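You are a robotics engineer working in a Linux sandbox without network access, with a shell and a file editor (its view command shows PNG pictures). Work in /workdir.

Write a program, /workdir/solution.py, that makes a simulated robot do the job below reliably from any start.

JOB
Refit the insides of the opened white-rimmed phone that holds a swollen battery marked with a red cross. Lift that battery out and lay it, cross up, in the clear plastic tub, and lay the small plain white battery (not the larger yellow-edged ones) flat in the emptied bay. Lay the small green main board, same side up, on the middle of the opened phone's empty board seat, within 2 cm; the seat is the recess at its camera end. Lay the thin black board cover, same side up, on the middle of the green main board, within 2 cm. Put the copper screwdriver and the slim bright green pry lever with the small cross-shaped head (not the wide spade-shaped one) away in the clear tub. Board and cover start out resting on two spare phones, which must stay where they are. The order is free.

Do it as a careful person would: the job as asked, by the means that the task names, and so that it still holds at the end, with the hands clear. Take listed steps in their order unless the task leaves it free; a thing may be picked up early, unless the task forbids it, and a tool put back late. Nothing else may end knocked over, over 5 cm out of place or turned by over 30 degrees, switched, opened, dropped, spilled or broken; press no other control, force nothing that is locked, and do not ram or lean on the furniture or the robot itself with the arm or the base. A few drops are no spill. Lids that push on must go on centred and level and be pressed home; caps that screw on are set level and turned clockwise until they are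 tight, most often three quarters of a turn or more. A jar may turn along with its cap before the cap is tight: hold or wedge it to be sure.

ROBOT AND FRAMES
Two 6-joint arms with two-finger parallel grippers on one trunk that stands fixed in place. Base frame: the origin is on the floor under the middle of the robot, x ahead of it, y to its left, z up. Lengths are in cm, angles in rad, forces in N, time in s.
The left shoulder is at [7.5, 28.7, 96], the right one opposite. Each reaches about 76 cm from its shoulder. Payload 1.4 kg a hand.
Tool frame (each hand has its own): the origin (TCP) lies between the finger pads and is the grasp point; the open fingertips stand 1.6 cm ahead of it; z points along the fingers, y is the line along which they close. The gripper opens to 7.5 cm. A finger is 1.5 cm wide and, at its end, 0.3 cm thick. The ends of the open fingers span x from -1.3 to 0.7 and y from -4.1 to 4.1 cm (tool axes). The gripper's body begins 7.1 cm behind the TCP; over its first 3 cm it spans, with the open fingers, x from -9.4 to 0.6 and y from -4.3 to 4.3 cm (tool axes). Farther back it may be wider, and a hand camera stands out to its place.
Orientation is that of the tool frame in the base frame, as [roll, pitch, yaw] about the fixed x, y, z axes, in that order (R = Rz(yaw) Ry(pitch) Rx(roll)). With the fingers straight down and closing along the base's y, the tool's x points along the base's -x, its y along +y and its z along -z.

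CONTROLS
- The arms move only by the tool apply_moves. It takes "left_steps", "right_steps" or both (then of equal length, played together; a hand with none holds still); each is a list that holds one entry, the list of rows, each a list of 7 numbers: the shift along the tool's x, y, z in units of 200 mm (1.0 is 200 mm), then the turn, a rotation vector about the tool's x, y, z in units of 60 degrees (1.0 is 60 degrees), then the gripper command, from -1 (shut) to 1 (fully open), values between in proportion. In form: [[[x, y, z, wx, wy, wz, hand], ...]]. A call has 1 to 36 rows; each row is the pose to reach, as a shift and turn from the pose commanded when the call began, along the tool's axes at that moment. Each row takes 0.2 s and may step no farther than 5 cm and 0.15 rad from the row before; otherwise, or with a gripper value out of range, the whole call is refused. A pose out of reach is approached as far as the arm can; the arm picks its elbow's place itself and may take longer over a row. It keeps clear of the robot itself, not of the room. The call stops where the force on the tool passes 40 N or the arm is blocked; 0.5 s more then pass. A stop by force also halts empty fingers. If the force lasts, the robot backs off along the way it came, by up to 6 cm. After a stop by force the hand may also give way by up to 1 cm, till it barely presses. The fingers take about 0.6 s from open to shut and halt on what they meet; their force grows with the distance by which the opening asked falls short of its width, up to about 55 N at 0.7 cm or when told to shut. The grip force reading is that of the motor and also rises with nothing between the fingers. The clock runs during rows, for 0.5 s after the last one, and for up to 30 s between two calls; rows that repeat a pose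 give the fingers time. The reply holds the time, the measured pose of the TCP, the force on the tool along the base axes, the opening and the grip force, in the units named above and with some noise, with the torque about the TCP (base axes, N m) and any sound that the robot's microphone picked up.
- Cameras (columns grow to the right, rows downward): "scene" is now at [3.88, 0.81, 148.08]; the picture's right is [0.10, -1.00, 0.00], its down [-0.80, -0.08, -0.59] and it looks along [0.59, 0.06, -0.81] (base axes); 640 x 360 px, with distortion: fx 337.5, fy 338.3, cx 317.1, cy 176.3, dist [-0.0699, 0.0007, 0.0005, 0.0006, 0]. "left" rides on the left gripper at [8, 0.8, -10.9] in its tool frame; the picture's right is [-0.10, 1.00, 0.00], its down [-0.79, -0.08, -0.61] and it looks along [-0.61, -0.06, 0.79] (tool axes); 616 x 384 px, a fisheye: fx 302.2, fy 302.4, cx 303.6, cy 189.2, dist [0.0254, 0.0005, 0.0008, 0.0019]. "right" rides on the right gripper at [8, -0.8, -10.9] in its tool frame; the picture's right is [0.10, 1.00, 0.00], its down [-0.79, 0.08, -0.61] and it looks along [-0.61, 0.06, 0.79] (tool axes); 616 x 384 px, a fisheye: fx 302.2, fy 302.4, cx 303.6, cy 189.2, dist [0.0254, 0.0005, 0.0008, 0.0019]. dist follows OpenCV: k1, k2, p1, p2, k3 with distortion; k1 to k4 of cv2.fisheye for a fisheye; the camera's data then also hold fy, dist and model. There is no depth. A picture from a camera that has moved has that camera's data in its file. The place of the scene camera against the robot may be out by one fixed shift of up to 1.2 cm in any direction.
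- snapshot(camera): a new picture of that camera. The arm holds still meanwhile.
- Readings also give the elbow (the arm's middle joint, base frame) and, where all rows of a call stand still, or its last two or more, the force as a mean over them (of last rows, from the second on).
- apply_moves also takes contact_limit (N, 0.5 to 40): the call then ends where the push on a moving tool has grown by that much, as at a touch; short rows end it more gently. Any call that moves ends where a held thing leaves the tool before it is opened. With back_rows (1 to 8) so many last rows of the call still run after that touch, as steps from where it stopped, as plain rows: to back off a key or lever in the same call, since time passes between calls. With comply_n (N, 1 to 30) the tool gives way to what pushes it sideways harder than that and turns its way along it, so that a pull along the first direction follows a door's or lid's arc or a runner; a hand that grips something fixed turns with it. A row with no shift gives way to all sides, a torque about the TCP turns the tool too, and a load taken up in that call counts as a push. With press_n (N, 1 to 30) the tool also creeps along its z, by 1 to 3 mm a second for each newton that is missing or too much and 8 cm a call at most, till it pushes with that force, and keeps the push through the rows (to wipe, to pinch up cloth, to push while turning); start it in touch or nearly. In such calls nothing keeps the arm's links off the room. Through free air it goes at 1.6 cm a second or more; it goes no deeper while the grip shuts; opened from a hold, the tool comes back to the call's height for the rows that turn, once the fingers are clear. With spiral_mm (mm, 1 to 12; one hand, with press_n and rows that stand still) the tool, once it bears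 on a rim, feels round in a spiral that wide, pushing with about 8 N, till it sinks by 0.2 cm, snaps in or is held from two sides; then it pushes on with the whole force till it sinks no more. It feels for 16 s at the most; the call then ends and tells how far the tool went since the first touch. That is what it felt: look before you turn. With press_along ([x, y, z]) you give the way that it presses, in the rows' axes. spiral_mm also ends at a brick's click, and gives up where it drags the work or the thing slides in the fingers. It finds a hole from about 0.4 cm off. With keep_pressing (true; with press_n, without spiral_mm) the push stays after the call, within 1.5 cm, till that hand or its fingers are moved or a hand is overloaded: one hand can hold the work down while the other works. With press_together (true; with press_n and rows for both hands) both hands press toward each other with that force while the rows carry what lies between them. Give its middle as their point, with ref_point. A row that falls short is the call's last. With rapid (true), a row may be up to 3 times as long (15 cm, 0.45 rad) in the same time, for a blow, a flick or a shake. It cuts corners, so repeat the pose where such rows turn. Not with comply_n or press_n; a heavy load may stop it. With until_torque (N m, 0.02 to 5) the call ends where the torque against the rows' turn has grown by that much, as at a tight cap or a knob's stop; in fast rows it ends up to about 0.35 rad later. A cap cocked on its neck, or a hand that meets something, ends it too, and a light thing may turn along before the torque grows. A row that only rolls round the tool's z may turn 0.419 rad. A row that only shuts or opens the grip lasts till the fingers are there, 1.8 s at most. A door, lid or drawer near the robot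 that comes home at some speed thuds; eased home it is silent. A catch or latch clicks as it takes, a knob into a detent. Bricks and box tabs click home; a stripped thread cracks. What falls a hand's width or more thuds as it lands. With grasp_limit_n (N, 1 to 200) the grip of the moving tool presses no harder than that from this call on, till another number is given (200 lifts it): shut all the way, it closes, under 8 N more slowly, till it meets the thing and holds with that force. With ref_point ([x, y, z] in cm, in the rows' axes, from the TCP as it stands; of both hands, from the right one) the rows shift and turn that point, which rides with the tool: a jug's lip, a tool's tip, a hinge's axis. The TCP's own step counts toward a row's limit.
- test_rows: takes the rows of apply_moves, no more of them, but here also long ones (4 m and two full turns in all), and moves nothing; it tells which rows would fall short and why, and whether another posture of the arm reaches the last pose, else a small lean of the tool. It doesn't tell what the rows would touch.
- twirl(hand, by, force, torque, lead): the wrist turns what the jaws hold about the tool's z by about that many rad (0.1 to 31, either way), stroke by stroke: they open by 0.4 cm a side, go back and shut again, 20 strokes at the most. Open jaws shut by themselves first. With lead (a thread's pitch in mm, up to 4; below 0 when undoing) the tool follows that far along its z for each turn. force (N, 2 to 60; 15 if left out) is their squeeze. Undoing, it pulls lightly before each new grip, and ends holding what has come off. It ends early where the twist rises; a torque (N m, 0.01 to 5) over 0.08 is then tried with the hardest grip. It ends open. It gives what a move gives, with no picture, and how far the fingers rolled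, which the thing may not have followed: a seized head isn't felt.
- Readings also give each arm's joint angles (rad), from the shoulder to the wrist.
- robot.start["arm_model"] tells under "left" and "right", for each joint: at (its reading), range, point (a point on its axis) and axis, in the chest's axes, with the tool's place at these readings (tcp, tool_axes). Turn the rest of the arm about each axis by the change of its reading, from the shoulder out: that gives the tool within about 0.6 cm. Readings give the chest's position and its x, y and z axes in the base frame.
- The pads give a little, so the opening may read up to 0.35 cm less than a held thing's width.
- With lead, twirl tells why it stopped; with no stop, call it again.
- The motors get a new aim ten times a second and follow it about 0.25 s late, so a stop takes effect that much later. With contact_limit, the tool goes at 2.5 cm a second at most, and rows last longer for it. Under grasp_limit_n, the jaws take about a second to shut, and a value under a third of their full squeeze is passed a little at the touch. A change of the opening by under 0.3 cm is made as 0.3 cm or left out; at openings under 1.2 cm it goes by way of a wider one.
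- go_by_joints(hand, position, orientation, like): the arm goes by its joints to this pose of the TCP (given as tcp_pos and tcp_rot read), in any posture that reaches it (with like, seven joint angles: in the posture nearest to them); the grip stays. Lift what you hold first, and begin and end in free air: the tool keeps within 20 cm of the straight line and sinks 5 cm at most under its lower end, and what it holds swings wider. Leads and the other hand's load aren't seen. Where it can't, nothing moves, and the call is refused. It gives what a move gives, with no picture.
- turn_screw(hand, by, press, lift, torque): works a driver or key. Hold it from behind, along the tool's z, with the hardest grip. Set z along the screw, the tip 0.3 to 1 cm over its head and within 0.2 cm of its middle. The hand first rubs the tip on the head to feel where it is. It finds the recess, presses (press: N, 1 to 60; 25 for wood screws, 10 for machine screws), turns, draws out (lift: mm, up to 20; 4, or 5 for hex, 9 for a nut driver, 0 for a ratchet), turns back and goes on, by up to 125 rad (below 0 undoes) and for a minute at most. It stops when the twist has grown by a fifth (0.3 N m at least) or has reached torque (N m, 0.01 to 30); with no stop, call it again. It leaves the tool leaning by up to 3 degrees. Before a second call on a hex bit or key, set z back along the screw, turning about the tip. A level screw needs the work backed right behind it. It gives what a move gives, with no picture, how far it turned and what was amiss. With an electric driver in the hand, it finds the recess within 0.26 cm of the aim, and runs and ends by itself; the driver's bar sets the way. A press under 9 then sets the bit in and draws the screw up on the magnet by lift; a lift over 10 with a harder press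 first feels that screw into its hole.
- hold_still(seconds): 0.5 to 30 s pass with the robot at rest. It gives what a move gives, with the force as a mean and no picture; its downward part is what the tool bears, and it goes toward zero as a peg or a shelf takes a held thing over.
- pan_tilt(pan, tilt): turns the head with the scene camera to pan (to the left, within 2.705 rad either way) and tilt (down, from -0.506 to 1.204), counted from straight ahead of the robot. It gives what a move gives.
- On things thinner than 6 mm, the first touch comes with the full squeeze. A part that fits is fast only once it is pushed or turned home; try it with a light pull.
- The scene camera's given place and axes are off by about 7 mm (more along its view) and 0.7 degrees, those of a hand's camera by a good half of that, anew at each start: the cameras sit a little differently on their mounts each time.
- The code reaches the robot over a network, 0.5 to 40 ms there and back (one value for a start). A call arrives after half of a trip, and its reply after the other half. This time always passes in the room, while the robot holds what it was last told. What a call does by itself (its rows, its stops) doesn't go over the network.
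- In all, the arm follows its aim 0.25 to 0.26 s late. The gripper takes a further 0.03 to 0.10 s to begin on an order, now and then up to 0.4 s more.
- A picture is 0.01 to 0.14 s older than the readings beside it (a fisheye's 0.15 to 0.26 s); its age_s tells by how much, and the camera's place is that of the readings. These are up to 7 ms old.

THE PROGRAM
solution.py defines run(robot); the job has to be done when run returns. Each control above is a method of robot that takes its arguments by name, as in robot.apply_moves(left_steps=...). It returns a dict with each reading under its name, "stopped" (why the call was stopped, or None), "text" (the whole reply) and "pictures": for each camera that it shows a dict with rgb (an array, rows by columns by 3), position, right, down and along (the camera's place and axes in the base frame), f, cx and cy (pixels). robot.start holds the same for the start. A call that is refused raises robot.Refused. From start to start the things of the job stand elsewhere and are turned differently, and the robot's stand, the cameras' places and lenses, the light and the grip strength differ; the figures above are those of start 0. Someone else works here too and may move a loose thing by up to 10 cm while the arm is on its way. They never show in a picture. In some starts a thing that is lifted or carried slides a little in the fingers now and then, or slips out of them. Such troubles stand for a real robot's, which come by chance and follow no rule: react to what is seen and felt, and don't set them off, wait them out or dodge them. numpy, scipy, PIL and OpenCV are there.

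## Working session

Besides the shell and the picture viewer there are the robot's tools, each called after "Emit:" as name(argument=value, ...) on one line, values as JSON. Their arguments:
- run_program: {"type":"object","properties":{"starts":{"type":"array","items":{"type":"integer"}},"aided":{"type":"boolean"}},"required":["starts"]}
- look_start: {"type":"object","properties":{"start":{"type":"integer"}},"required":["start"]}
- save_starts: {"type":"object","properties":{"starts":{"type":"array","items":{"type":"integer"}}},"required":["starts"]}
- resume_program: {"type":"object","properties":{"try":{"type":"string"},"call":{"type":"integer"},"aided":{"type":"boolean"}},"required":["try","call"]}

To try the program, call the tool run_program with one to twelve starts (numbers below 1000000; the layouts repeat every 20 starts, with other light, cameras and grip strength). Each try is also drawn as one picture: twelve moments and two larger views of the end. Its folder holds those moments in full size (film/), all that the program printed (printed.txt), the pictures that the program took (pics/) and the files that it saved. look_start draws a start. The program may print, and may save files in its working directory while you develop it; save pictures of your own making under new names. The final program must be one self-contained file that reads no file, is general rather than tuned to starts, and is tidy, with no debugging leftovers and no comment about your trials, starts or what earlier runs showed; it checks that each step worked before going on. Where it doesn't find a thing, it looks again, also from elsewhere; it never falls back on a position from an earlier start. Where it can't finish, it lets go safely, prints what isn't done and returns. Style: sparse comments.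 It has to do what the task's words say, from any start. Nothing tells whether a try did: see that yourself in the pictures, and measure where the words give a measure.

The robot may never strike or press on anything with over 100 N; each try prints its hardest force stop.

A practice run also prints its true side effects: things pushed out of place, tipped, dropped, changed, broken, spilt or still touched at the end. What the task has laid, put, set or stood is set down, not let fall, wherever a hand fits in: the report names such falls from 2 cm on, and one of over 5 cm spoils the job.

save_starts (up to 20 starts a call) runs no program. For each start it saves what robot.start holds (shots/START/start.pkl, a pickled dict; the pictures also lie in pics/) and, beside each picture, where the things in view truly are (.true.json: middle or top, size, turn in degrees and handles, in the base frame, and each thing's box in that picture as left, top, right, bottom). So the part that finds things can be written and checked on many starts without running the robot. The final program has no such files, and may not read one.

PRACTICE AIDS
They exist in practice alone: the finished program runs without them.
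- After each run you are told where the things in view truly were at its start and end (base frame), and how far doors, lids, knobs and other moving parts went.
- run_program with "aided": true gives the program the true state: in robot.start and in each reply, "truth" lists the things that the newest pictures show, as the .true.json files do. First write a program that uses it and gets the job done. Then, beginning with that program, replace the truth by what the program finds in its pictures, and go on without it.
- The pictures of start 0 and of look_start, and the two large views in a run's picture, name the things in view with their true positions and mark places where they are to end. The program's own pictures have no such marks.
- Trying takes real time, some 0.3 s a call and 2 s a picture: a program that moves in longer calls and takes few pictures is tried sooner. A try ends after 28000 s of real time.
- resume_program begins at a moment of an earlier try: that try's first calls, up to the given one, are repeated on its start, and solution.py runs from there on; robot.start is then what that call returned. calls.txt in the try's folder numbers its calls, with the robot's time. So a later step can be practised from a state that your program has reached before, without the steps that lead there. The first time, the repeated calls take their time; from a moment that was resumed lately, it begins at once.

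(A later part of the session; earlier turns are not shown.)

```bash
cd /workdir/dev; cat src/60_job.py
```

```text
# ---------------------------------------------------------------- the job

ENDS, SIDES = (0.0, np.pi), (np.pi / 2, -np.pi / 2)
# turns: of the hand against the thing; along: where it is pinched; spare: extra opening; force: of the grip.
Grip = namedtuple("Grip", "turns along spare force")
GRIPS = {
    "swollen battery": Grip(ENDS, 0.0, 0.8, 12),
    "screwdriver": Grip(ENDS, -0.5, 1.5, 15),
    "pry lever": Grip(ENDS, 0.3, 1.5, 12),
    "white battery": Grip(ENDS, 0.0, 0.8, 12),
    "main board": Grip(ENDS + SIDES, 0.0, 0.9, 8),
    "board cover": Grip(ENDS + SIDES, 0.0, 0.6, 8),
}
AFTER = {"white battery": "swollen battery", "board cover": "main board"}
LEANS = np.radians([0, 6, 12, 18, 24, 29, 34, 38, 42, 46, -7, -14, -21])
# A pose at which a thing may end, in the frame of another thing or of the table (None).
Goal = namedtuple("Goal", "cost anchor pose")


@dataclass
class Plan:
    cost: float
    arm: Arm
    grasp: Frame
    width: float
    source: Frame
    sidestep: np.ndarray
    goal: Goal

    @property
    def held(self):
        return -0.4 < self.arm.gap - self.width < 0.08


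def pinch(point, turn, lean):
    """The hand's pose that has the lowest part of its fingertips at this point."""
    hand = pointing((0, 0, 0), turn, lean)
    corners = hand([TIP, TIP * (-1, 1, 1)])
    share = np.clip(0.5 + 4 * lean, 0, 1)
    return hand.shifted(point - np.r_[(share * corners[0] + (1 - share) * corners[1])[:2], corners[:, 2].min()])


class Job:
    def __init__(self, robot):
        self.robot, self.bench = robot, Bench(robot)
        self.poses, self.finished, self.over = self.bench.poses, self.bench.carriers, self.bench.over
        self.misses = defaultdict(list)

    def resolve(self, goal):
        return self.poses[goal.anchor] @ goal.pose if goal.anchor else goal.pose

    def goals(self, name):
        if name == "white battery":
            return [Goal(0, "phone", BAY)]
        if name == "main board":
            return [Goal(1.5 * (turn in ENDS), "phone", SEAT @ lying(0, 0, 0, turn)) for turn in SIDES + ENDS]
        if name == "board cover":
            return [Goal(0, "phone", SEAT @ lying(0, 0, 0.2, turn)) for turn in ENDS]
        if name == "swollen battery":
            return [Goal(2 * abs(y) + 0.2 * abs(x), "tub", lying(x, y, TUB_FILL, turn))
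                    for x, y, turn in product((0, -2.5, 2.5), (0, -1.2, 1.2), ENDS + SIDES)]
        stowed = [self.poses["tub"].inverse()(self.poses[other].p)[1] for other in TOOLS if other in self.finished]
        goals = []
        for y, turn, roll in product((-3.9, 3.9, -3.3, 3.3), ENDS, (0, -0.15, 0.15, -0.3, 0.3, -0.5, 0.5)):
            taken = any(abs(y - other) < 1.2 for other in stowed)
            pose = lying(0, y, TUB_FILL + 0.15 + 0.3 * taken, turn) @ Frame(R=rotation((roll, 0, 0)))
            goals.append(Goal(2 * (3.9 - abs(y)) + 6 * roll ** 2 + taken, "tub", pose))
        return goals

    def seating(self, view):
        """How clear a picture is, and whether it has the white battery's corners where a seated one's are."""
        shape, to_bay = SHAPES["white battery"], (self.bench.spot(view, "phone", trust=0.7) @ BAY).inverse()
        found = Sighting(view, shape, self.bench.spot(view, "white battery", 0.7, tracking=True), Sighting.LOOSE)
        pose, eye = to_bay @ found.pose, to_bay(view.pose.p)
        rays, corners = shape.solid(pose)[1::2] - eye, shape.solid(Frame())[1::2]
        apparent = eye + rays * ((corners - eye) / rays)[:, 2:]
        trace("   off", found.score, pose.p, np.degrees(pose.yaw), np.degrees(pose.tilt), (apparent - corners)[:, 0], (apparent - corners)[:, 1])
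        return found.score, abs(apparent - corners).max() < BAY_PLAY + (0.06 if pose.tilt < 0.022 else -0.04)

    def seated(self):
        """Whether the white battery lies flat in the bay; glare or a no calls for a look from elsewhere."""
        place = self.poses["white battery"].p
        if self.over("phone", place) < 2:
            return False
        verdicts = [self.seating(self.bench.seen_in["white battery"])]
        for yaw in (0.8, 0.0):
            clarity, flat = max(verdicts)
            if clarity < 0.75 or not (flat or len(verdicts) > 1):
                verdicts.append(self.seating(self.bench.inspect(place, yaw, height=4)))
        return max(verdicts)[1]

    def in_place(self, name, within):
        pose = self.poses[name]
        if name == "white battery":
            return self.seated()
        if name in ("main board", "board cover"):
            below = self.poses["main board"] if name == "board cover" else self.poses["phone"] @ SEAT
            trace("   off", pose.p - below.p)
            return norm((pose.p - below.p)[:2]) < within
        inside = self.over("tub", SHAPES[name].solid(pose)).min() > 0.1 and self.over("tub", pose.p) > TUB_FLARE
        return inside and pose.tilt < 0.25 * within and not self.bench.on_rim(name, pose)

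    # ---- planning

    def footing_cost(self, name, hand, width):
        """Whether a finger would meet the edge of a phone as it closes, or land on a phone beside the thing."""
        phones = [(spare, SHAPES["spare phone"].size) for spare in self.bench.spares]
        cost = 0.0
        for (phone, size), sign in product(phones + [(self.poses["phone"], SHAPES["phone"].size)], (-1, 1)):
            tips = hand([[(x, sign * gap / 2, 1.6) for x in (0, 0.6)] for gap in (width, width + GRIPS[name].spare)])
            shut, wide = depth_inside(tips, phone, size).max(1)
            cost += 2 * ramp(shut, -0.4, -0.1) * ramp(wide, 0.35, 0.1)
            if depth_inside(hand.p, phone, size) < 0:
                cost += 3 * ramp(wide, -0.5, -0.2) * ramp(TABLE + size[2] - tips[..., 2].min(), 0.1, 0.3)
        return cost

    def overlap(self, arm, hand, gap):
        """How far the tub's wall would reach into the gripper as it comes down to this pose."""
        wall = (hand.inverse() @ self.poses["tub"])(TUB_WALL)
        x, y, back = wall[:, 0], wall[:, 1], TIP[2] - wall[:, 2]
        fingers = np.min([back, TIP[0] - x, x + 0.7 + 0.9 * back, gap / 2 + 0.1 + 0.3 * back - abs(y)], axis=0)
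        return max(fingers.max(), 3.5 - norm(wall - arm.mount.p).min())

    def workable(self, arm, hand, gap, room=AT_EASE):
        return self.overlap(arm, hand, gap) < -0.5 and arm.fits(hand, room)

    def sidestep(self, name, arm, pose, grasp, width):
        """The level step away from the tub that lets the open hand and the thing pass its rim, or None.

        Coming in from there may edge the tub aside a little, which a thing that rests on the tub does not allow.
        """
        hand, gap = pose @ grasp, width + GRIPS[name].spare
        if self.bench.on_rim(name, pose) or self.over("tub", pose.p) > TUB_FLARE:
            return np.zeros(3) if self.overlap(arm, hand, gap) < 0.45 else None
        away = self.over("tub", pose.p - np.eye(3)) - self.over("tub", pose.p + np.eye(3))
        for step in np.outer(np.arange(0, 4.1, 0.5), away / norm(away)):
            if self.overlap(arm, hand.shifted(step), gap) < -0.5:
                if self.over("tub", pose(SHAPES[name].points) + step).max() < -1:
                    return step
        return None

    def grasps(self, name, pose):
        """The ways to pinch a thing, as cost, hand and width; a fallen thing may need more of them."""
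        grip, size = GRIPS[name], SHAPES[name].size
        turns, shifts = grip.turns, (0, -1, 1) if name == "main board" else (0,)
        if name in self.bench.dropped:
            turns, shifts = (ENDS, (0, -1.5, 1.5)) if name in TOOLS else (ENDS + SIDES, (0, -1, 1))
        for turn, lean, shift in product(turns, LEANS, shifts):
            width = {"pry lever": 0.7}.get(name, size[int(turn in ENDS)])
            grasp = pinch((grip.along + shift * np.cos(turn), shift * np.sin(turn), 0), turn, lean)
            hand = pose @ grasp
            slant, bank = -np.arcsin(hand.R[2, :2])
            if LEANS.min() - 0.1 < slant < LEANS.max() + 0.1 and abs(bank) < 0.6:
                cost = sum((4 if angle > 0 else 10) * angle ** 2 for angle in (lean, slant)) + 12 * bank ** 2
                cost += 0.4 * abs(shift) + 2 * (turn not in grip.turns) + self.footing_cost(name, hand, width)
                for missed in self.misses[name] if pose is self.poses[name] else ():
                    cost += abs(missed.R[:, 1] @ hand.R[:, 1]) + 0.7 * ramp(norm(missed.step_to(hand)[3:]), 0.6, 0)
                yield cost, grasp, width

    def plan(self, name, pose, goals, limit=np.inf):
        """The cheapest way to take a thing from this pose to one of the goals, or None."""
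        options = []
        for (cost, grasp, width), arm in product(self.grasps(name, pose), self.bench.arms):
            step = self.sidestep(name, arm, pose, grasp, width) if cost < limit else None
            if step is not None:
                cost += 1.2 * norm(step) + 0.01 * norm(pose.p - arm.chain.points[0]) + 0.1 * arm.parked
                options += [Plan(cost + goal.cost, arm, grasp, width, pose, step, goal) for goal in goals]
        can_pick = {}
        for plan in sorted(options, key=lambda plan: plan.cost):
            if plan.cost > limit:
                break
            if (plan.arm, plan.grasp) not in can_pick:
                can_pick[plan.arm, plan.grasp] = plan.arm.fits(pose @ plan.grasp)
            if can_pick[plan.arm, plan.grasp]:
                if self.workable(plan.arm, self.resolve(plan.goal) @ plan.grasp, plan.width):
                    return plan
        return None

    def stopovers(self, name):
        """For each place near the phone with room for a thing and the fingers, the poses it could lie in there."""
        phone = self.poses["phone"]
        if name == "swollen battery" and name in self.bench.dropped and "white battery" not in self.finished:
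            yield [phone @ BAY @ Frame(UP * 2.9 * abs(tilt), rotation((tilt, 0, 0))) for tilt in (0, -0.25, 0.25)]
        others = [(pose, SHAPES[other].size) for other, pose in self.poses.items() if other != name]
        others += [(pose, SHAPES["spare phone"].size) for pose in self.bench.spares]
        middle = self.bench.cloth.middle
        places = plane_grid(middle[:2] - (7, 32), middle[:2] + (12, 32), 1.0, TABLE).reshape(-1, 3)
        room = np.min([-depth_inside(places, *other) for other in others], axis=0)
        places, kept = places[room > 5.6], []
        for place in places[np.argsort(norm(places - phone.p))]:
            if len(kept) < 4 and all(norm(place - other) > 9 for other in kept):
                kept.append(place)
                yield [lying(*place, phone.yaw + turn) for turn in np.arange(8) * np.pi / 4]

    def route(self, name):
        """A direct plan, or else one that first lays the thing where it can be gripped anew."""
        pose, goals = self.poses[name], self.goals(name)
        best = self.plan(name, pose, goals)
        detour = 3
        for stops in self.stopovers(name) if best is None or best.cost > 5 else ():
            for stop in stops:
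                limit = best.cost if best else 25
                onward = self.plan(name, stop, goals, min(limit - detour - 0.5, 4.5 if best else 7))
                best = onward and self.plan(name, pose, [Goal(onward.cost + detour, None, stop)], limit) or best
            if best and not best.goal.anchor:
                if best.cost < 6:
                    break
                detour = 4.5
        if best is None:
            raise Unreachable(name)
        trace("  plan", name, best.arm.side, best.cost, "lean", np.degrees(np.arcsin(-best.grasp.R[2, 0])), "width", best.width, best.goal.anchor, best.goal.pose.p, best.goal.pose.yaw)
        return best

    # ---- handling

    @staticmethod
    def hover(arm, goal, aim, height, within):
        """Brings the hand to a height over the goal, which aim() finds anew in a fresh picture."""
        for k in range(6):
            target = arm.eased(goal.shifted(UP * height))
            arm.settle(target, within)
            stuck = k > 0 and not arm.is_at(target, within + np.minimum(ROUGH, 0.15))
            goal = aim()
            trace("   hover", miss(arm.pose, goal.shifted(UP * height)) * DEG, "STUCK" * stuck)
            if stuck or arm.is_at(arm.eased(goal.shifted(UP * height)), (1.3 + 0.3 * k) * within):
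                break
        return goal

    def touch_down(self, arm, goal, aim, height, within, beyond, push=0.6):
        for k in range(4):
            arm.lower(self.hover(arm, goal, aim, height, within), beyond, push)
            goal = aim()
            trace("   touch", miss(arm.pose, goal) * DEG, "tip", arm.pose(TIP))
            if arm.is_at(goal, (1.8 + 0.3 * k) * within + (0, 0, np.inf, np.inf, np.inf, 0)):
                break
        return goal

    def approach(self, name):
        """Brings a hand over a thing and gives a plan that fits what it sees from there."""
        bench, plan = self.bench, self.route(name)
        for _ in range(4):
            arm, expected = plan.arm, self.poses[name]
            arm.opening = FULL_GAP
            bench.travel(arm, (expected @ plan.grasp).shifted(UP * 5 + plan.sidestep))
            pose = bench.spot(bench.look(arm), name, trust=0.75 if name in bench.seen_in else 1)
            change = expected.step_to(pose)
            if norm(change[:3]) < 2 and norm(change[3:]) < 0.15 and arm.fits(pose @ plan.grasp, 0.06):
                plan.sidestep = self.sidestep(name, arm, pose, plan.grasp, plan.width)
                if plan.sidestep is not None:
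                    return plan
            plan = self.route(name)
        raise Failed(f"the {name} does not stay in sight")

    def pick(self, name):
        """Grips a thing and gives the plan for it."""
        bench, grip, plan = self.bench, GRIPS[name], self.approach(name)
        arm, pose = plan.arm, self.poses[name]

        def aim():
            found = bench.spot(bench.look(arm), name, trust=0.5, tracking=True)
            if norm(found.p - pose.p) > 2:
                raise Failed(f"the {name} has moved")
            return found @ plan.grasp

        # Little of a battery stands out of the bay, so the fingertips have to bear firmly on the ledges.
        in_bay, on_rim = "battery" in name and self.over("phone", pose.p) > 2.5, bench.on_rim(name, pose)
        goal, height, within = pose @ plan.grasp, SHAPES[name].size[2] + 0.8, ASTRIDE if name in TOOLS else CENTRED
        self.misses[name].append(goal)
        arm.opening = min(plan.width + grip.spare, FULL_GAP)
        if self.over("tub", pose.p) > -8:
            arm.set_fingers(arm.opening)
            steps = [plan.sidestep]
            if plan.sidestep.any() and self.overlap(arm, goal, arm.opening) > -0.1:
                # The soft arm has to aim beyond the thing to edge the tub aside.
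                steps.append(-1.3 * plan.sidestep / norm(plan.sidestep))
            arm.go(*[arm.eased(goal.shifted(UP * height + step)) for step in steps], pace=0.8, rest=2)
        if on_rim:
            goal = self.hover(arm, goal, aim, height, within)
            depths = [d for d in (0.6, 0.3) if self.overlap(arm, goal.shifted(-UP * d), plan.width) < 0]
            depth = max(depths, default=0.3 if name in PLATES else -0.1)
            arm.settle(goal.shifted(-UP * depth), np.minimum(within, 0.15))
        else:
            goal = self.touch_down(arm, goal, aim, height, within, 0.5, 0.6 + 0.9 * in_bay)
            if miss(arm.pose, goal)[2] > 0.6:
                arm.settle(goal.shifted(-0.25 * UP), np.minimum(within, 0.15))
        arm.grip(grip.force)
        trace("   gripped", arm.gap)
        for _ in range(3):
            # Too wide a gap means that a finger has met a rim.
            if arm.gap > plan.width and not plan.held:
                arm.release(0.4)
                arm.rise(0.2, pace=0.2, rest=2)
                arm.grip(grip.force)
                trace("   gripped again", arm.gap, arm.pose(TIP))
        if not plan.held:
            raise Failed(f"the fingers missed the {name}")
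        self.misses[name].clear()
        bench.dropped.discard(name)
        # What the fingertips stand on tells the thing's height better than a picture does.
        pose = self.poses[name]
        felt = tip_height(arm.pose) - 0.2 * in_bay - pose.p[2]
        if not on_rim and (abs(felt) < 0.35 or name in TOOLS):
            pose = pose.shifted(UP * felt)
        arm.load = arm.pose.inverse() @ pose
        return plan

    def look_loaded(self, name, plan):
        """Takes a picture, notes how the thing sits in the fingers and gives the rest of the view."""
        arm, shape = plan.arm, SHAPES[name]
        self.poses[name] = arm.pose @ arm.load
        if not plan.held:
            raise Failed(f"the {name} has slipped out")
        view = self.bench.look(arm)
        self.poses[name] = arm.pose @ arm.load
        found = Sighting(view, shape, self.poses[name])
        tilt = 0.08 if name in PLATES else 1e-3
        slid = self.bench.near(view, name, self.poses[name], (1, 1, 0.15, tilt, tilt, 0.1), reach=1.0)
        trace("    flat/slid", found.score, slid.score, found.pose.step_to(slid.pose) * DEG)
        if slid.score > 1.35 * found.score:
            found = slid
        trace_sighting(self.bench, name, found, "held")
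        if found.score > 0.6 * Bench.SURE[name]:
            self.poses[name], arm.load = found.pose, arm.pose.inverse() @ found.pose
        return view.without([shape.solid(self.poses[name], 0.1)], 1)

    def ferry(self, arm, name, goal, spare):
        """Carries a thing to above its goal, as low as can be and round the tub if it doesn't go there."""
        start, end = arm.pose(TIP), goal(TIP)
        aside = np.cross(end - start, UP) / (norm(end - start) + 1e-6)
        for shift in (0, 3, -3, 6, -6, 9, -9):
            via = (start + end) / 2 + shift * aside
            if self.over("tub", np.linspace([start, via], [via, end], 12)).max() < -norm(SHAPES[name].size) / 2 - 0.8:
                height = SHAPES["spare phone"].size[2] + SHAPES["main board"].size[2]
                break
        else:
            shift, height = 0, SHAPES["tub"].size[2]
        hang = max(hand(TIP)[2] - min(SHAPES[name].solid(hand @ arm.load)[:, 2].min(), tip_height(hand))
                   for hand in (arm.pose, goal))
        height += TABLE + hang + spare
        self.bench.travel(arm, goal.shifted(UP * (height - end[2])), height, 2.5, shift * aside)

    def place(self, name, plan):
        arm, bench, anchor = plan.arm, self.bench, plan.goal.anchor

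        def hand_for(goal):
            return self.resolve(goal) @ arm.load.inverse()

        def aim(tracking=True):
            view = self.look_loaded(name, plan)
            if anchor:
                bench.spot(view, anchor, 0.5 if tracking else 0.7, tracking)
            return arm.eased(hand_for(plan.goal))

        self.look_loaded(name, plan)
        goal = hand_for(plan.goal)
        others = sorted(self.goals(name) if anchor else [], key=lambda other: other.cost)
        # A goal that is not where it was may have been grazed, so each new approach is higher.
        for spare in (1.4, 1.9, 2.4):
            self.ferry(arm, name, goal, spare)
            aim(tracking=False)
            if not self.workable(arm, hand_for(plan.goal), plan.width, 0.05):
                plan.goal = next((g for g in others if self.workable(arm, hand_for(g), plan.width)), plan.goal)
            goal = arm.eased(hand_for(plan.goal))
            if norm(miss(arm.pose, goal) * (1, 1, 0, 0, 0, 5)) < 1.2:
                break
        if self.over("phone", goal(TIP)) > 0:
            # The fingers have no room in the phone's recesses, so they stop at its rim.
            goal = self.hover(arm, goal, aim, 1.3, ROUGH)
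            height = max(TABLE + SHAPES["phone"].size[2] + 0.15 - tip_height(goal), 0.1)
            self.hover(arm, goal, aim, height, FINE if "battery" in name else FINE * (1.6, 2, 1.2, 1.5, 1.5, 1.5))
        elif anchor and name in TOOLS:
            # Bearing down beside the middle would tip what lies in the tub.
            height = max(self.resolve(plan.goal).p[2] - tip_height(goal), 0)
            self.hover(arm, self.hover(arm, goal, aim, height + 1.3, ROUGH), aim, height, np.minimum(ROUGH, 0.2))
        else:
            self.touch_down(arm, goal, aim, 1.3, ROUGH, 1.4)
        self.poses[name] = bench.resting(name, arm.pose @ arm.load)
        arm.release(0.5)
        arm.rise(1.0, pace=0.5)
        arm.rise(3.5, rest=2)
        arm.release(FULL_GAP)
        view = bench.look(arm)
        if anchor:
            bench.spot(view, anchor, trust=0.5, tracking=True)
        # A tool may roll out of sight inside the tub.
        with suppress(Lost if anchor and name in TOOLS else ()):
            bench.spot(view, name, trust=0.7, tracking=True)

    def let_go(self):
        """Sets down whatever a hand still holds and lifts the hands clear."""
        for arm in self.bench.arms:
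            if arm.parked:
                continue
            with suppress(Failed, self.robot.Refused):
                if arm.load and arm.gap > 0.3:
                    arm.lower(arm.pose, 8)
            with suppress(Failed, self.robot.Refused):
                if arm.opening == 0:
                    arm.release(0.8)
                arm.rise(max(TABLE + 7 - arm.pose(TIP)[2], 0.5))
            if arm.adrift:
                arm.park()

    def carry(self, name):
        plan = self.pick(name)
        arm = plan.arm
        try:
            arm.rise(0.6, pace=0.15)
            arm.go(arm.eased(arm.pose.shifted(UP * 1.2 + plan.sidestep)), pace=1.0)
            trace("   lifted", arm.gap)
            self.place(name, plan)
        except Lost:
            if arm.load:
                self.place(name, replace(plan, goal=Goal(0, None, plan.source)))
            raise
        finally:
            if arm.opening == 0:
                self.poses[name] = self.bench.resting(name, arm.pose @ plan.grasp.inverse())
                self.bench.dropped.add(name)

    def transfer(self, name, lost):
        """Works on a thing until it is seen in its place; lost lists what has to be looked for first."""
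        unreachable = 0
        for attempt in range(16):
            try:
                if not lost:
                    self.carry(name)
                while lost:
                    self.bench.find(lost[0])
                    del lost[0]
                if self.in_place(name, 1.5 if attempt > 2 or unreachable else 0.8):
                    self.finished[name] = self.goals(name)[0].anchor
                    return
            except (Failed, self.robot.Refused) as trouble:
                print(f"{name}: {trouble}")
                trace("TROUBLE", name, trouble)
                self.let_go()
                unreachable += isinstance(trouble, Unreachable)
                if lost or unreachable > 1:
                    return
                lost = list(dict.fromkeys([getattr(trouble, "thing", name), name]))

    def review(self):
        """Looks at the phone and the tub once more and gives the things that have left their places."""
        gone = []
        for anchor in set(self.finished.values()):
            view = self.bench.inspect(self.poses[anchor].p, height=7)
            try:
                self.bench.spot(view, anchor, trust=0.7)
            except Lost:
                self.bench.find(anchor)
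            for name in PLATES + TOOLS:
                covered = name == "main board" and "board cover" in self.finished
                if self.finished.get(name) == anchor and not covered:
                    # A tool may settle lower in the tub, where the wall blurs it.
                    before, leeway = self.poses[name], 2.5 if name in TOOLS else 1
                    try:
                        shift = self.bench.spot(self.bench.seen_in[anchor], name, 0.5, tracking=True).p - before.p
                        gone += [name] * bool(norm(shift[:2]) > leeway and not self.in_place(name, 1.5))
                    except Lost:
                        gone += [name] * (name in PLATES)
        trace("review", gone)
        return gone

    def run(self):
        self.bench.survey()
        gone = []
        for _ in range(2):
            for name in GRIPS:
                if name not in self.finished and (name not in AFTER or AFTER[name] in self.finished):
                    trace("=====", name)
                    self.transfer(name, [self.goals(name)[0].anchor, name] * (name in gone))
            gone = self.review()
            for name in gone:
                del self.finished[name]
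            if not gone:
                break


def run(robot):
    job = Job(robot)
    try:
        job.run()
    except (Failed, robot.Refused) as trouble:
        print("Stopped before the last check:", trouble)
        job.let_go()
    for arm in job.bench.arms:
        with suppress(Failed, robot.Refused):
            arm.park()
    left = [name for name in GRIPS if name not in job.finished]
    print("Not done: " + ", ".join(left) if left else "All six things have been laid in their places.")
```

```bash
cd /workdir/dev; cat src/10_geometry.py src/40_arm.py
```

```text
"""Refit an opened phone: swap its battery, lay in board and cover, stow two tools.

Lengths are in cm, angles in rad, forces in N.
"""
from collections import defaultdict, namedtuple
from contextlib import suppress
from copy import copy
from dataclasses import dataclass, replace
from functools import partial
from itertools import product

import cv2
import numpy as np
from scipy.spatial.transform import Rotation

TABLE = 76.0
UP = np.array([0.0, 0.0, 1.0])
SIDE = {"left": 1, "right": -1}
TOOLS = ("screwdriver", "pry lever")
PLATES = ("swollen battery", "white battery", "main board", "board cover")
FULL_GAP = 7.5
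# Midway between the two fingertip corners that face the hand camera (tool frame).
TIP = np.array([0.6, 0.0, 1.6])
# The room to the arm's limits from which on it works well.
AT_EASE = 0.13
# Tolerances of a hand's pose, in the order of miss().
FINE = np.array([0.07, 0.07, 0.15, 0.012, 0.02, 0.01])
CENTRED = np.array([0.3, 0.1, 0.3, 0.007, 0.02, 0.025])
ASTRIDE = np.array([0.7, 0.25, 0.4, 0.02, 0.03, 0.04])
ROUGH = np.array([0.3, 0.3, 0.4, 0.02, 0.03, 0.04])


class Failed(Exception):
    """A step did not work."""


class Unreachable(Failed):
    def __init__(self, name):
        super().__init__(f"no hand can take the {name} to its place")


class Lost(Failed):
    def __init__(self, name):
        super().__init__(f"the {name} is not where it was")
        self.thing = name


# ---------------------------------------------------------------- geometry

def rotation(vector):
    return cv2.Rodrigues(np.asarray(vector, float))[0]


def rotvec(matrix):
    return Rotation.from_matrix(matrix).as_rotvec()


def wrap(angle, period=2 * np.pi):
    return (angle + period / 2) % period - period / 2


def norm(vectors):
    return np.linalg.norm(vectors, axis=-1)


def squared(axes):
    """The rotation matrix nearest to these three axes."""
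    u, _, v = np.linalg.svd(np.array(axes, float).T)
    return u @ v


class Frame:
    """A rigid pose."""

    def __init__(self, p=(0, 0, 0), R=None):
        self.p = np.array(p, float)
        self.R = np.eye(3) if R is None else R

    def __matmul__(self, other):
        return Frame(self(other.p), self.R @ other.R)

    def __call__(self, points):
        return np.asarray(points, float) @ self.R.T + self.p

    def inverse(self):
        return Frame(-self.p @ self.R, self.R.T)

    def shifted(self, shift):
        return Frame(self.p + shift, self.R)

    def nudged(self, step):
        return Frame(self.p + step[:3], rotation(step[3:]) @ self.R)

    def step_to(self, other):
        return np.r_[other.p - self.p, rotvec(other.R @ self.R.T)]

    @property
    def yaw(self):
        return np.arctan2(self.R[1, 0] - self.R[0, 1], self.R[0, 0] + self.R[1, 1])

    @property
    def tilt(self):
        return np.arccos(np.clip(self.R[2, 2], -1, 1))


def lying(x, y, z, yaw=0.0):
    return Frame((x, y, z), rotation(UP * yaw))


def pointing(p, yaw, lean):
    """The hand with its fingers down, leaning away from its camera."""
    return Frame(p, rotation(UP * yaw) @ rotation((0, -lean, 0)) @ np.diag([-1.0, 1.0, -1.0]))


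def depth_inside(points, pose, size, radius=0.7):
    """How far points lie inside the rounded outline of a thing, seen from above."""
    beyond = abs(pose.inverse()(points)[..., :2]) - size[:2] / 2 + radius
    return radius - norm(np.maximum(beyond, 0)) - np.minimum(beyond.max(-1), 0)


def tip_height(hand):
    return hand([TIP, TIP * (-1, 1, 1)])[:, 2].min()


def miss(hand, goal):
    """The fingertips' step to their goal, along and about the heading, the closing line and the vertical."""
    across = goal.R[:, 1] * (1, 1, 0)
    step = [goal(TIP) - hand(TIP), hand.step_to(goal)[3:]]
    return (step @ squared([np.cross(across, UP), across, UP])).ravel()


# ---------------------------------------------------------------- the arms

def twists(axes, arms):
    return np.vstack([np.cross(axes, arms).T, axes.T])


class Chain:
    """The kinematics of one arm."""

    ELBOW, WRIST, STRAIGHT = 2, 3, 0.3

    def __init__(self, model, chest):
        self.used = norm(np.array(model["axis"])) > 0.5
        self.home, limits, points, axes = (np.array(model[k])[self.used] for k in ("at", "range", "point", "axis"))
        self.low, self.high = limits.T
        self.points, self.axes = chest(points), axes / norm(axes)[:, None] @ chest.R.T
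        self.tool = chest @ Frame(model["tcp"], squared(model["tool_axes"]))

    def forward(self, q):
        """The tool's pose, the joints' axes and a point on each."""
        R, p, axes, points = np.eye(3), np.zeros(3), [], []
        for axis, point, angle in zip(self.axes, self.points, q - self.home):
            axes.append(R @ axis)
            points.append(R @ point + p)
            R = R @ rotation(axis * angle)
            p = points[-1] - R @ point
        return Frame(p, R) @ self.tool, np.array(axes), np.array(points)

    def solve(self, pose, q=None):
        q = self.home if q is None else q
        scale = np.array([1, 1, 1, 20, 20, 20])
        for _ in range(20):
            tool, axes, points = self.forward(q)
            error = tool.step_to(pose) * scale
            if norm(error) < 0.004:
                return q
            J = twists(axes, tool.p - points) * scale[:, None]
            step = np.linalg.solve(J.T @ J + 0.1 * norm(error) * np.eye(6), J.T @ error)
            q = np.clip(q + step * min(1, 0.6 / abs(step).max()), self.low - 0.1, self.high + 0.1)
            q[self.ELBOW] = max(q[self.ELBOW], self.STRAIGHT)
        return None

    def room(self, q):
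        """How far these joint angles are from the arm's limits."""
        if q is None:
            return -1.0
        # The straighter the elbow, the sooner the wrist stops bending.
        wrist = self.high[self.WRIST] - q[self.WRIST] - 0.11 / q[self.ELBOW]
        return min((q - self.low).min(), (self.high - q).min(), 0.3 * (q[self.ELBOW] - self.STRAIGHT), wrist)


class Drift:
    """A Kalman filter for the step from where the motors put a hand camera to where it truly is."""

    JOINTS = [0.025] * 6
    TABLE_MAP = [0.8, 0.8, 0.5, 0.005, 0.005, 0.015]
    WANDER = np.array([0.25, 0.25, 0.25, 0.008, 0.008, 0.008])
    PLAY = np.array([0.06, 0.06, 0.06, 0.002, 0.002, 0.002])

    def __init__(self, chain):
        self.chain, self.q = chain, chain.home
        self.state = np.zeros(18)
        self.doubt = np.diag(np.r_[self.JOINTS, self.TABLE_MAP, self.WANDER] ** 2)

    def terms(self, q, camera):
        _, axes, points = self.chain.forward(q)
        H = np.c_[twists(axes, camera.p - points), np.eye(6, 3), twists(np.eye(3), camera.p - UP * TABLE), np.eye(6)]
        return H, np.r_[np.ones(12), np.full(6, np.exp(-norm(q - self.q)))]

    def apply(self, q, camera):
        H, keep = self.terms(q, camera)
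        return camera.nudged(H @ (keep * self.state))

    def advance(self, q, camera):
        """Moves on to these joint angles and gives the covariance of the camera's pose."""
        H, keep = self.terms(q, camera)
        self.q, self.state, self.doubt = q, keep * self.state, self.doubt * np.outer(keep, keep)
        self.doubt[12:, 12:] += np.diag((1 - keep[-1] ** 2) * self.WANDER ** 2 + self.PLAY ** 2)
        return H @ self.doubt @ H.T

    def learn(self, camera, view):
        H, _ = self.terms(self.q, camera)
        surprise = camera.step_to(view.pose) - H @ self.state
        self.doubt[12:, 12:] += view.jolt
        self.state += self.doubt @ H.T @ np.linalg.solve(H @ self.doubt @ H.T, surprise)
        self.doubt = np.linalg.inv(np.linalg.inv(self.doubt) + H.T @ view.certainty @ H)


class Arm:
    """One arm. Its methods take and give true poses of the tool."""

    # How far friction lets each joint trail its command.
    SLACK = np.array([3, 10, 2.5, 2, 4.5, 4.5]) * 1e-3
    # The outermost points of camera and gripper, and the edge (x, z) of the room that the robot's base takes.
    HULL = [(x, sign * y, z) for x, y, z in ((9, 3, -11), (0, 6, -8), (-9, 6, -8)) for sign in (-1, 1)]
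    BASE_EDGE = (18, 88.5)

    def __init__(self, robot, side):
        self.robot, self.side = robot, side
        start = robot.start
        self.chain = Chain(start["arm_model"][side], Frame(start["chest position"], squared(start["chest axes"])))
        self.drift = Drift(self.chain)
        self.note(start)
        self.command, self.opening, self.load = self.q, FULL_GAP, None
        # After a stop the commanded pose is unknown (adrift) until the arm is parked.
        self.parked, self.adrift = False, True
        self.mount = self.reading.inverse() @ View(start["pictures"][side]).given

    def note(self, reply):
        turn = Rotation.from_euler("xyz", reply[self.side + "_tcp_rot"]).as_matrix()
        self.reading = Frame(reply[self.side + "_tcp_pos"], turn)
        self.gap = reply[self.side + "_finger_gap"]
        angles = np.array(reply[self.side + "_joint angles"])[self.chain.used]
        q = self.chain.solve(self.reading, angles)
        self.q = angles if q is None else q

    def true_pose(self, q):
        return self.drift.apply(q, self.chain.forward(q)[0] @ self.mount) @ self.mount.inverse()

    @property
    def pose(self):
        return self.true_pose(self.q)

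    def joints_for(self, pose, q=None):
        """The joint readings at which the tool truly has this pose, or None."""
        if q is None:
            q = self.chain.solve(pose.shifted(0.08 * (self.chain.points[0] - pose.p)))
        for _ in range(3):
            if q is not None:
                q = self.chain.solve(pose.nudged(self.true_pose(q).step_to(self.chain.forward(q)[0])), q)
        return q

    def reaches(self, pose, room):
        return self.chain.room(self.joints_for(pose)) > room

    def fits(self, pose, room=AT_EASE):
        return (pose(self.HULL)[:, ::2] > self.BASE_EDGE).any(1).all() and self.reaches(pose, room)

    def eased(self, pose, room=0.05):
        """The pose, leaning outward about the fingertips or drawn in as far as the reach demands."""
        tip = pose(TIP)
        outward = (tip - self.chain.points[0]) * (1, 1, 0)
        outward /= norm(outward)
        for k in range(30):
            if self.reaches(pose, room):
                return pose
            if k < 20 and -pose.R[2, 2] > np.cos(0.85):
                R = rotation(0.04 * np.cross(outward, UP)) @ pose.R
                pose = Frame(tip - R @ TIP, R)
            else:
                pose = pose.shifted(-outward)
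        raise Failed(f"the {self.side} arm cannot reach {tip.round()}")

    def spaced(self, commands):
        """The commands, with more between those that lie too far apart for one row."""
        for a, b in zip([self.command] + commands, commands):
            step = self.chain.forward(a)[0].step_to(self.chain.forward(b)[0])
            yield from np.linspace(a, b, int(max(norm(step[:3]) / 4.8, norm(step[3:]) / 0.145)) + 2)[1:]

    def send(self, commands, **options):
        commands = list(self.spaced(commands))
        for first in range(0, len(commands), 36):
            part, origin = commands[first:first + 36], self.chain.forward(self.command)[0].inverse()
            steps = [origin @ self.chain.forward(q)[0] for q in part]
            grip = 2 * self.opening / FULL_GAP - 1
            rows = [np.r_[step.p / 20, rotvec(step.R) * 3 / np.pi, grip].tolist() for step in steps]
            reply = self.robot.apply_moves(**{self.side + "_steps": [rows]}, **options)
            self.note(reply)
            self.command, self.parked = part[-1], False
            if reply["stopped"] or "out of reach" in reply["text"] or abs(self.q - self.command).max() > 0.2:
                self.command, self.adrift = self.q, True
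                if "left the tool" in reply["text"]:
                    self.load = None
                raise Failed(f"the {self.side} arm stopped short: {reply['stopped']}")

    def path_to(self, poses, pace):
        """Joint angles row by row, with the tool on the straight way from pose to pose."""
        path = [self.q]
        for pose in poses:
            start, goal = path[-1], self.joints_for(pose)
            if self.chain.room(goal) < 0.02:
                raise Failed(f"the {self.side} arm cannot reach {pose.p.round()}")
            a, b = (self.chain.forward(q)[0].p for q in (start, goal))
            rows = int(max(1.5 * norm(b - a) / pace, norm(goal - start) / 0.085)) + 1
            for t in np.arange(1, rows + 1) / rows:
                t = 0.5 * t + 0.5 * t * t * (3 - 2 * t)
                q = start + t * (goal - start)
                tool = self.chain.forward(q)[0]
                for share in (1, 0.5, 0):
                    straight = self.chain.solve(tool.shifted((a + t * (b - a) - tool.p) * (share, share, 1)), q)
                    if self.chain.room(straight) > 0.02:
                        q = straight
                        break
                path.append(q)
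        return path[1:]

    def trailing(self, lag, step):
        return np.clip(lag - 3 * step, -self.SLACK, self.SLACK)

    def go(self, *poses, pace=4.0, rest=0):
        """Runs through these poses, leading each joint by what friction holds it back."""
        q, lag, commands = self.q, self.q - self.command, []
        for goal in self.path_to(poses, pace):
            q, lag = goal, self.trailing(lag, goal - q)
            commands.append(q - lag)
        self.send(commands + commands[-1:] * rest)

    def is_at(self, pose, within):
        return (abs(miss(self.pose, pose)) < within).all()

    def settle(self, pose, within):
        """Goes to a pose and corrects until each coordinate is within its tolerance."""
        if not self.is_at(pose, ROUGH):
            self.go(pose, pace=1.5, rest=3)
        goal, sag = self.path_to([pose], np.inf)[-1], 0.0
        for k in range(10):
            if self.is_at(pose, within):
                break
            if k > 1 and norm(miss(self.pose, pose)[:3]) > 1.2:
                raise Failed(f"something holds up the {self.side} hand")
            sag += (goal - self.q) / (k + 3)
            self.send([goal + sag - self.trailing(self.q + sag - self.command, goal - self.q)] * 4)

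    def rise(self, height, pace=2.0, rest=0):
        self.go(self.eased(self.pose.shifted(UP * height)), pace=pace, rest=rest)

    def lower(self, goal, beyond, push=0.6):
        """Goes down over the goal until the hand stays behind its command by push."""
        for depth in np.arange(0.4, beyond + push + 0.6, 0.6):
            before = self.pose.p[2]
            self.go(goal.shifted(-UP * depth), pace=0.35, rest=2)
            trace("    lower", depth, miss(self.pose, goal) * DEG)
            if before - self.pose.p[2] < 0.15 and self.pose.p[2] > goal.p[2] - depth + push:
                break

    def set_fingers(self, opening, rows=3, **options):
        self.opening = float(np.clip(opening, 0, FULL_GAP))
        self.send([self.command] * rows, **options)

    def grip(self, force):
        for _ in range(4):
            before = self.gap
            self.set_fingers(0, grasp_limit_n=force)
            if before - self.gap < 0.06:
                break

    def release(self, by):
        self.load = None
        for _ in range(4):
            self.set_fingers(self.gap + by)
            if self.gap > self.opening - 0.22:
                break
            # Fingers that spread against the walls of a recess would lift it along.
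            trace("   WEDGED", self.gap, self.opening)
            self.set_fingers(self.gap)
            self.rise(0.35, pace=0.3)

    def park(self):
        if not self.parked:
            if self.pose(TIP)[2] < TABLE + 9:
                with suppress(Failed):
                    self.rise(TABLE + 10 - self.pose(TIP)[2], pace=4.0)
            sign = SIDE[self.side]
            pose = pointing((22, 44 * sign, 100), 0.3 * sign, 0)
            turn = Rotation.from_matrix(pose.R).as_euler("xyz")
            self.note(self.robot.go_by_joints(hand=self.side, position=pose.p.tolist(), orientation=turn.tolist()))
            self.command, self.parked, self.adrift = self.chain.solve(pose), True, False

    def picture(self):
        view = View(self.robot.snapshot(camera=self.side)["pictures"][self.side])
        view.q, view.gap = self.q, self.gap
        return view
```

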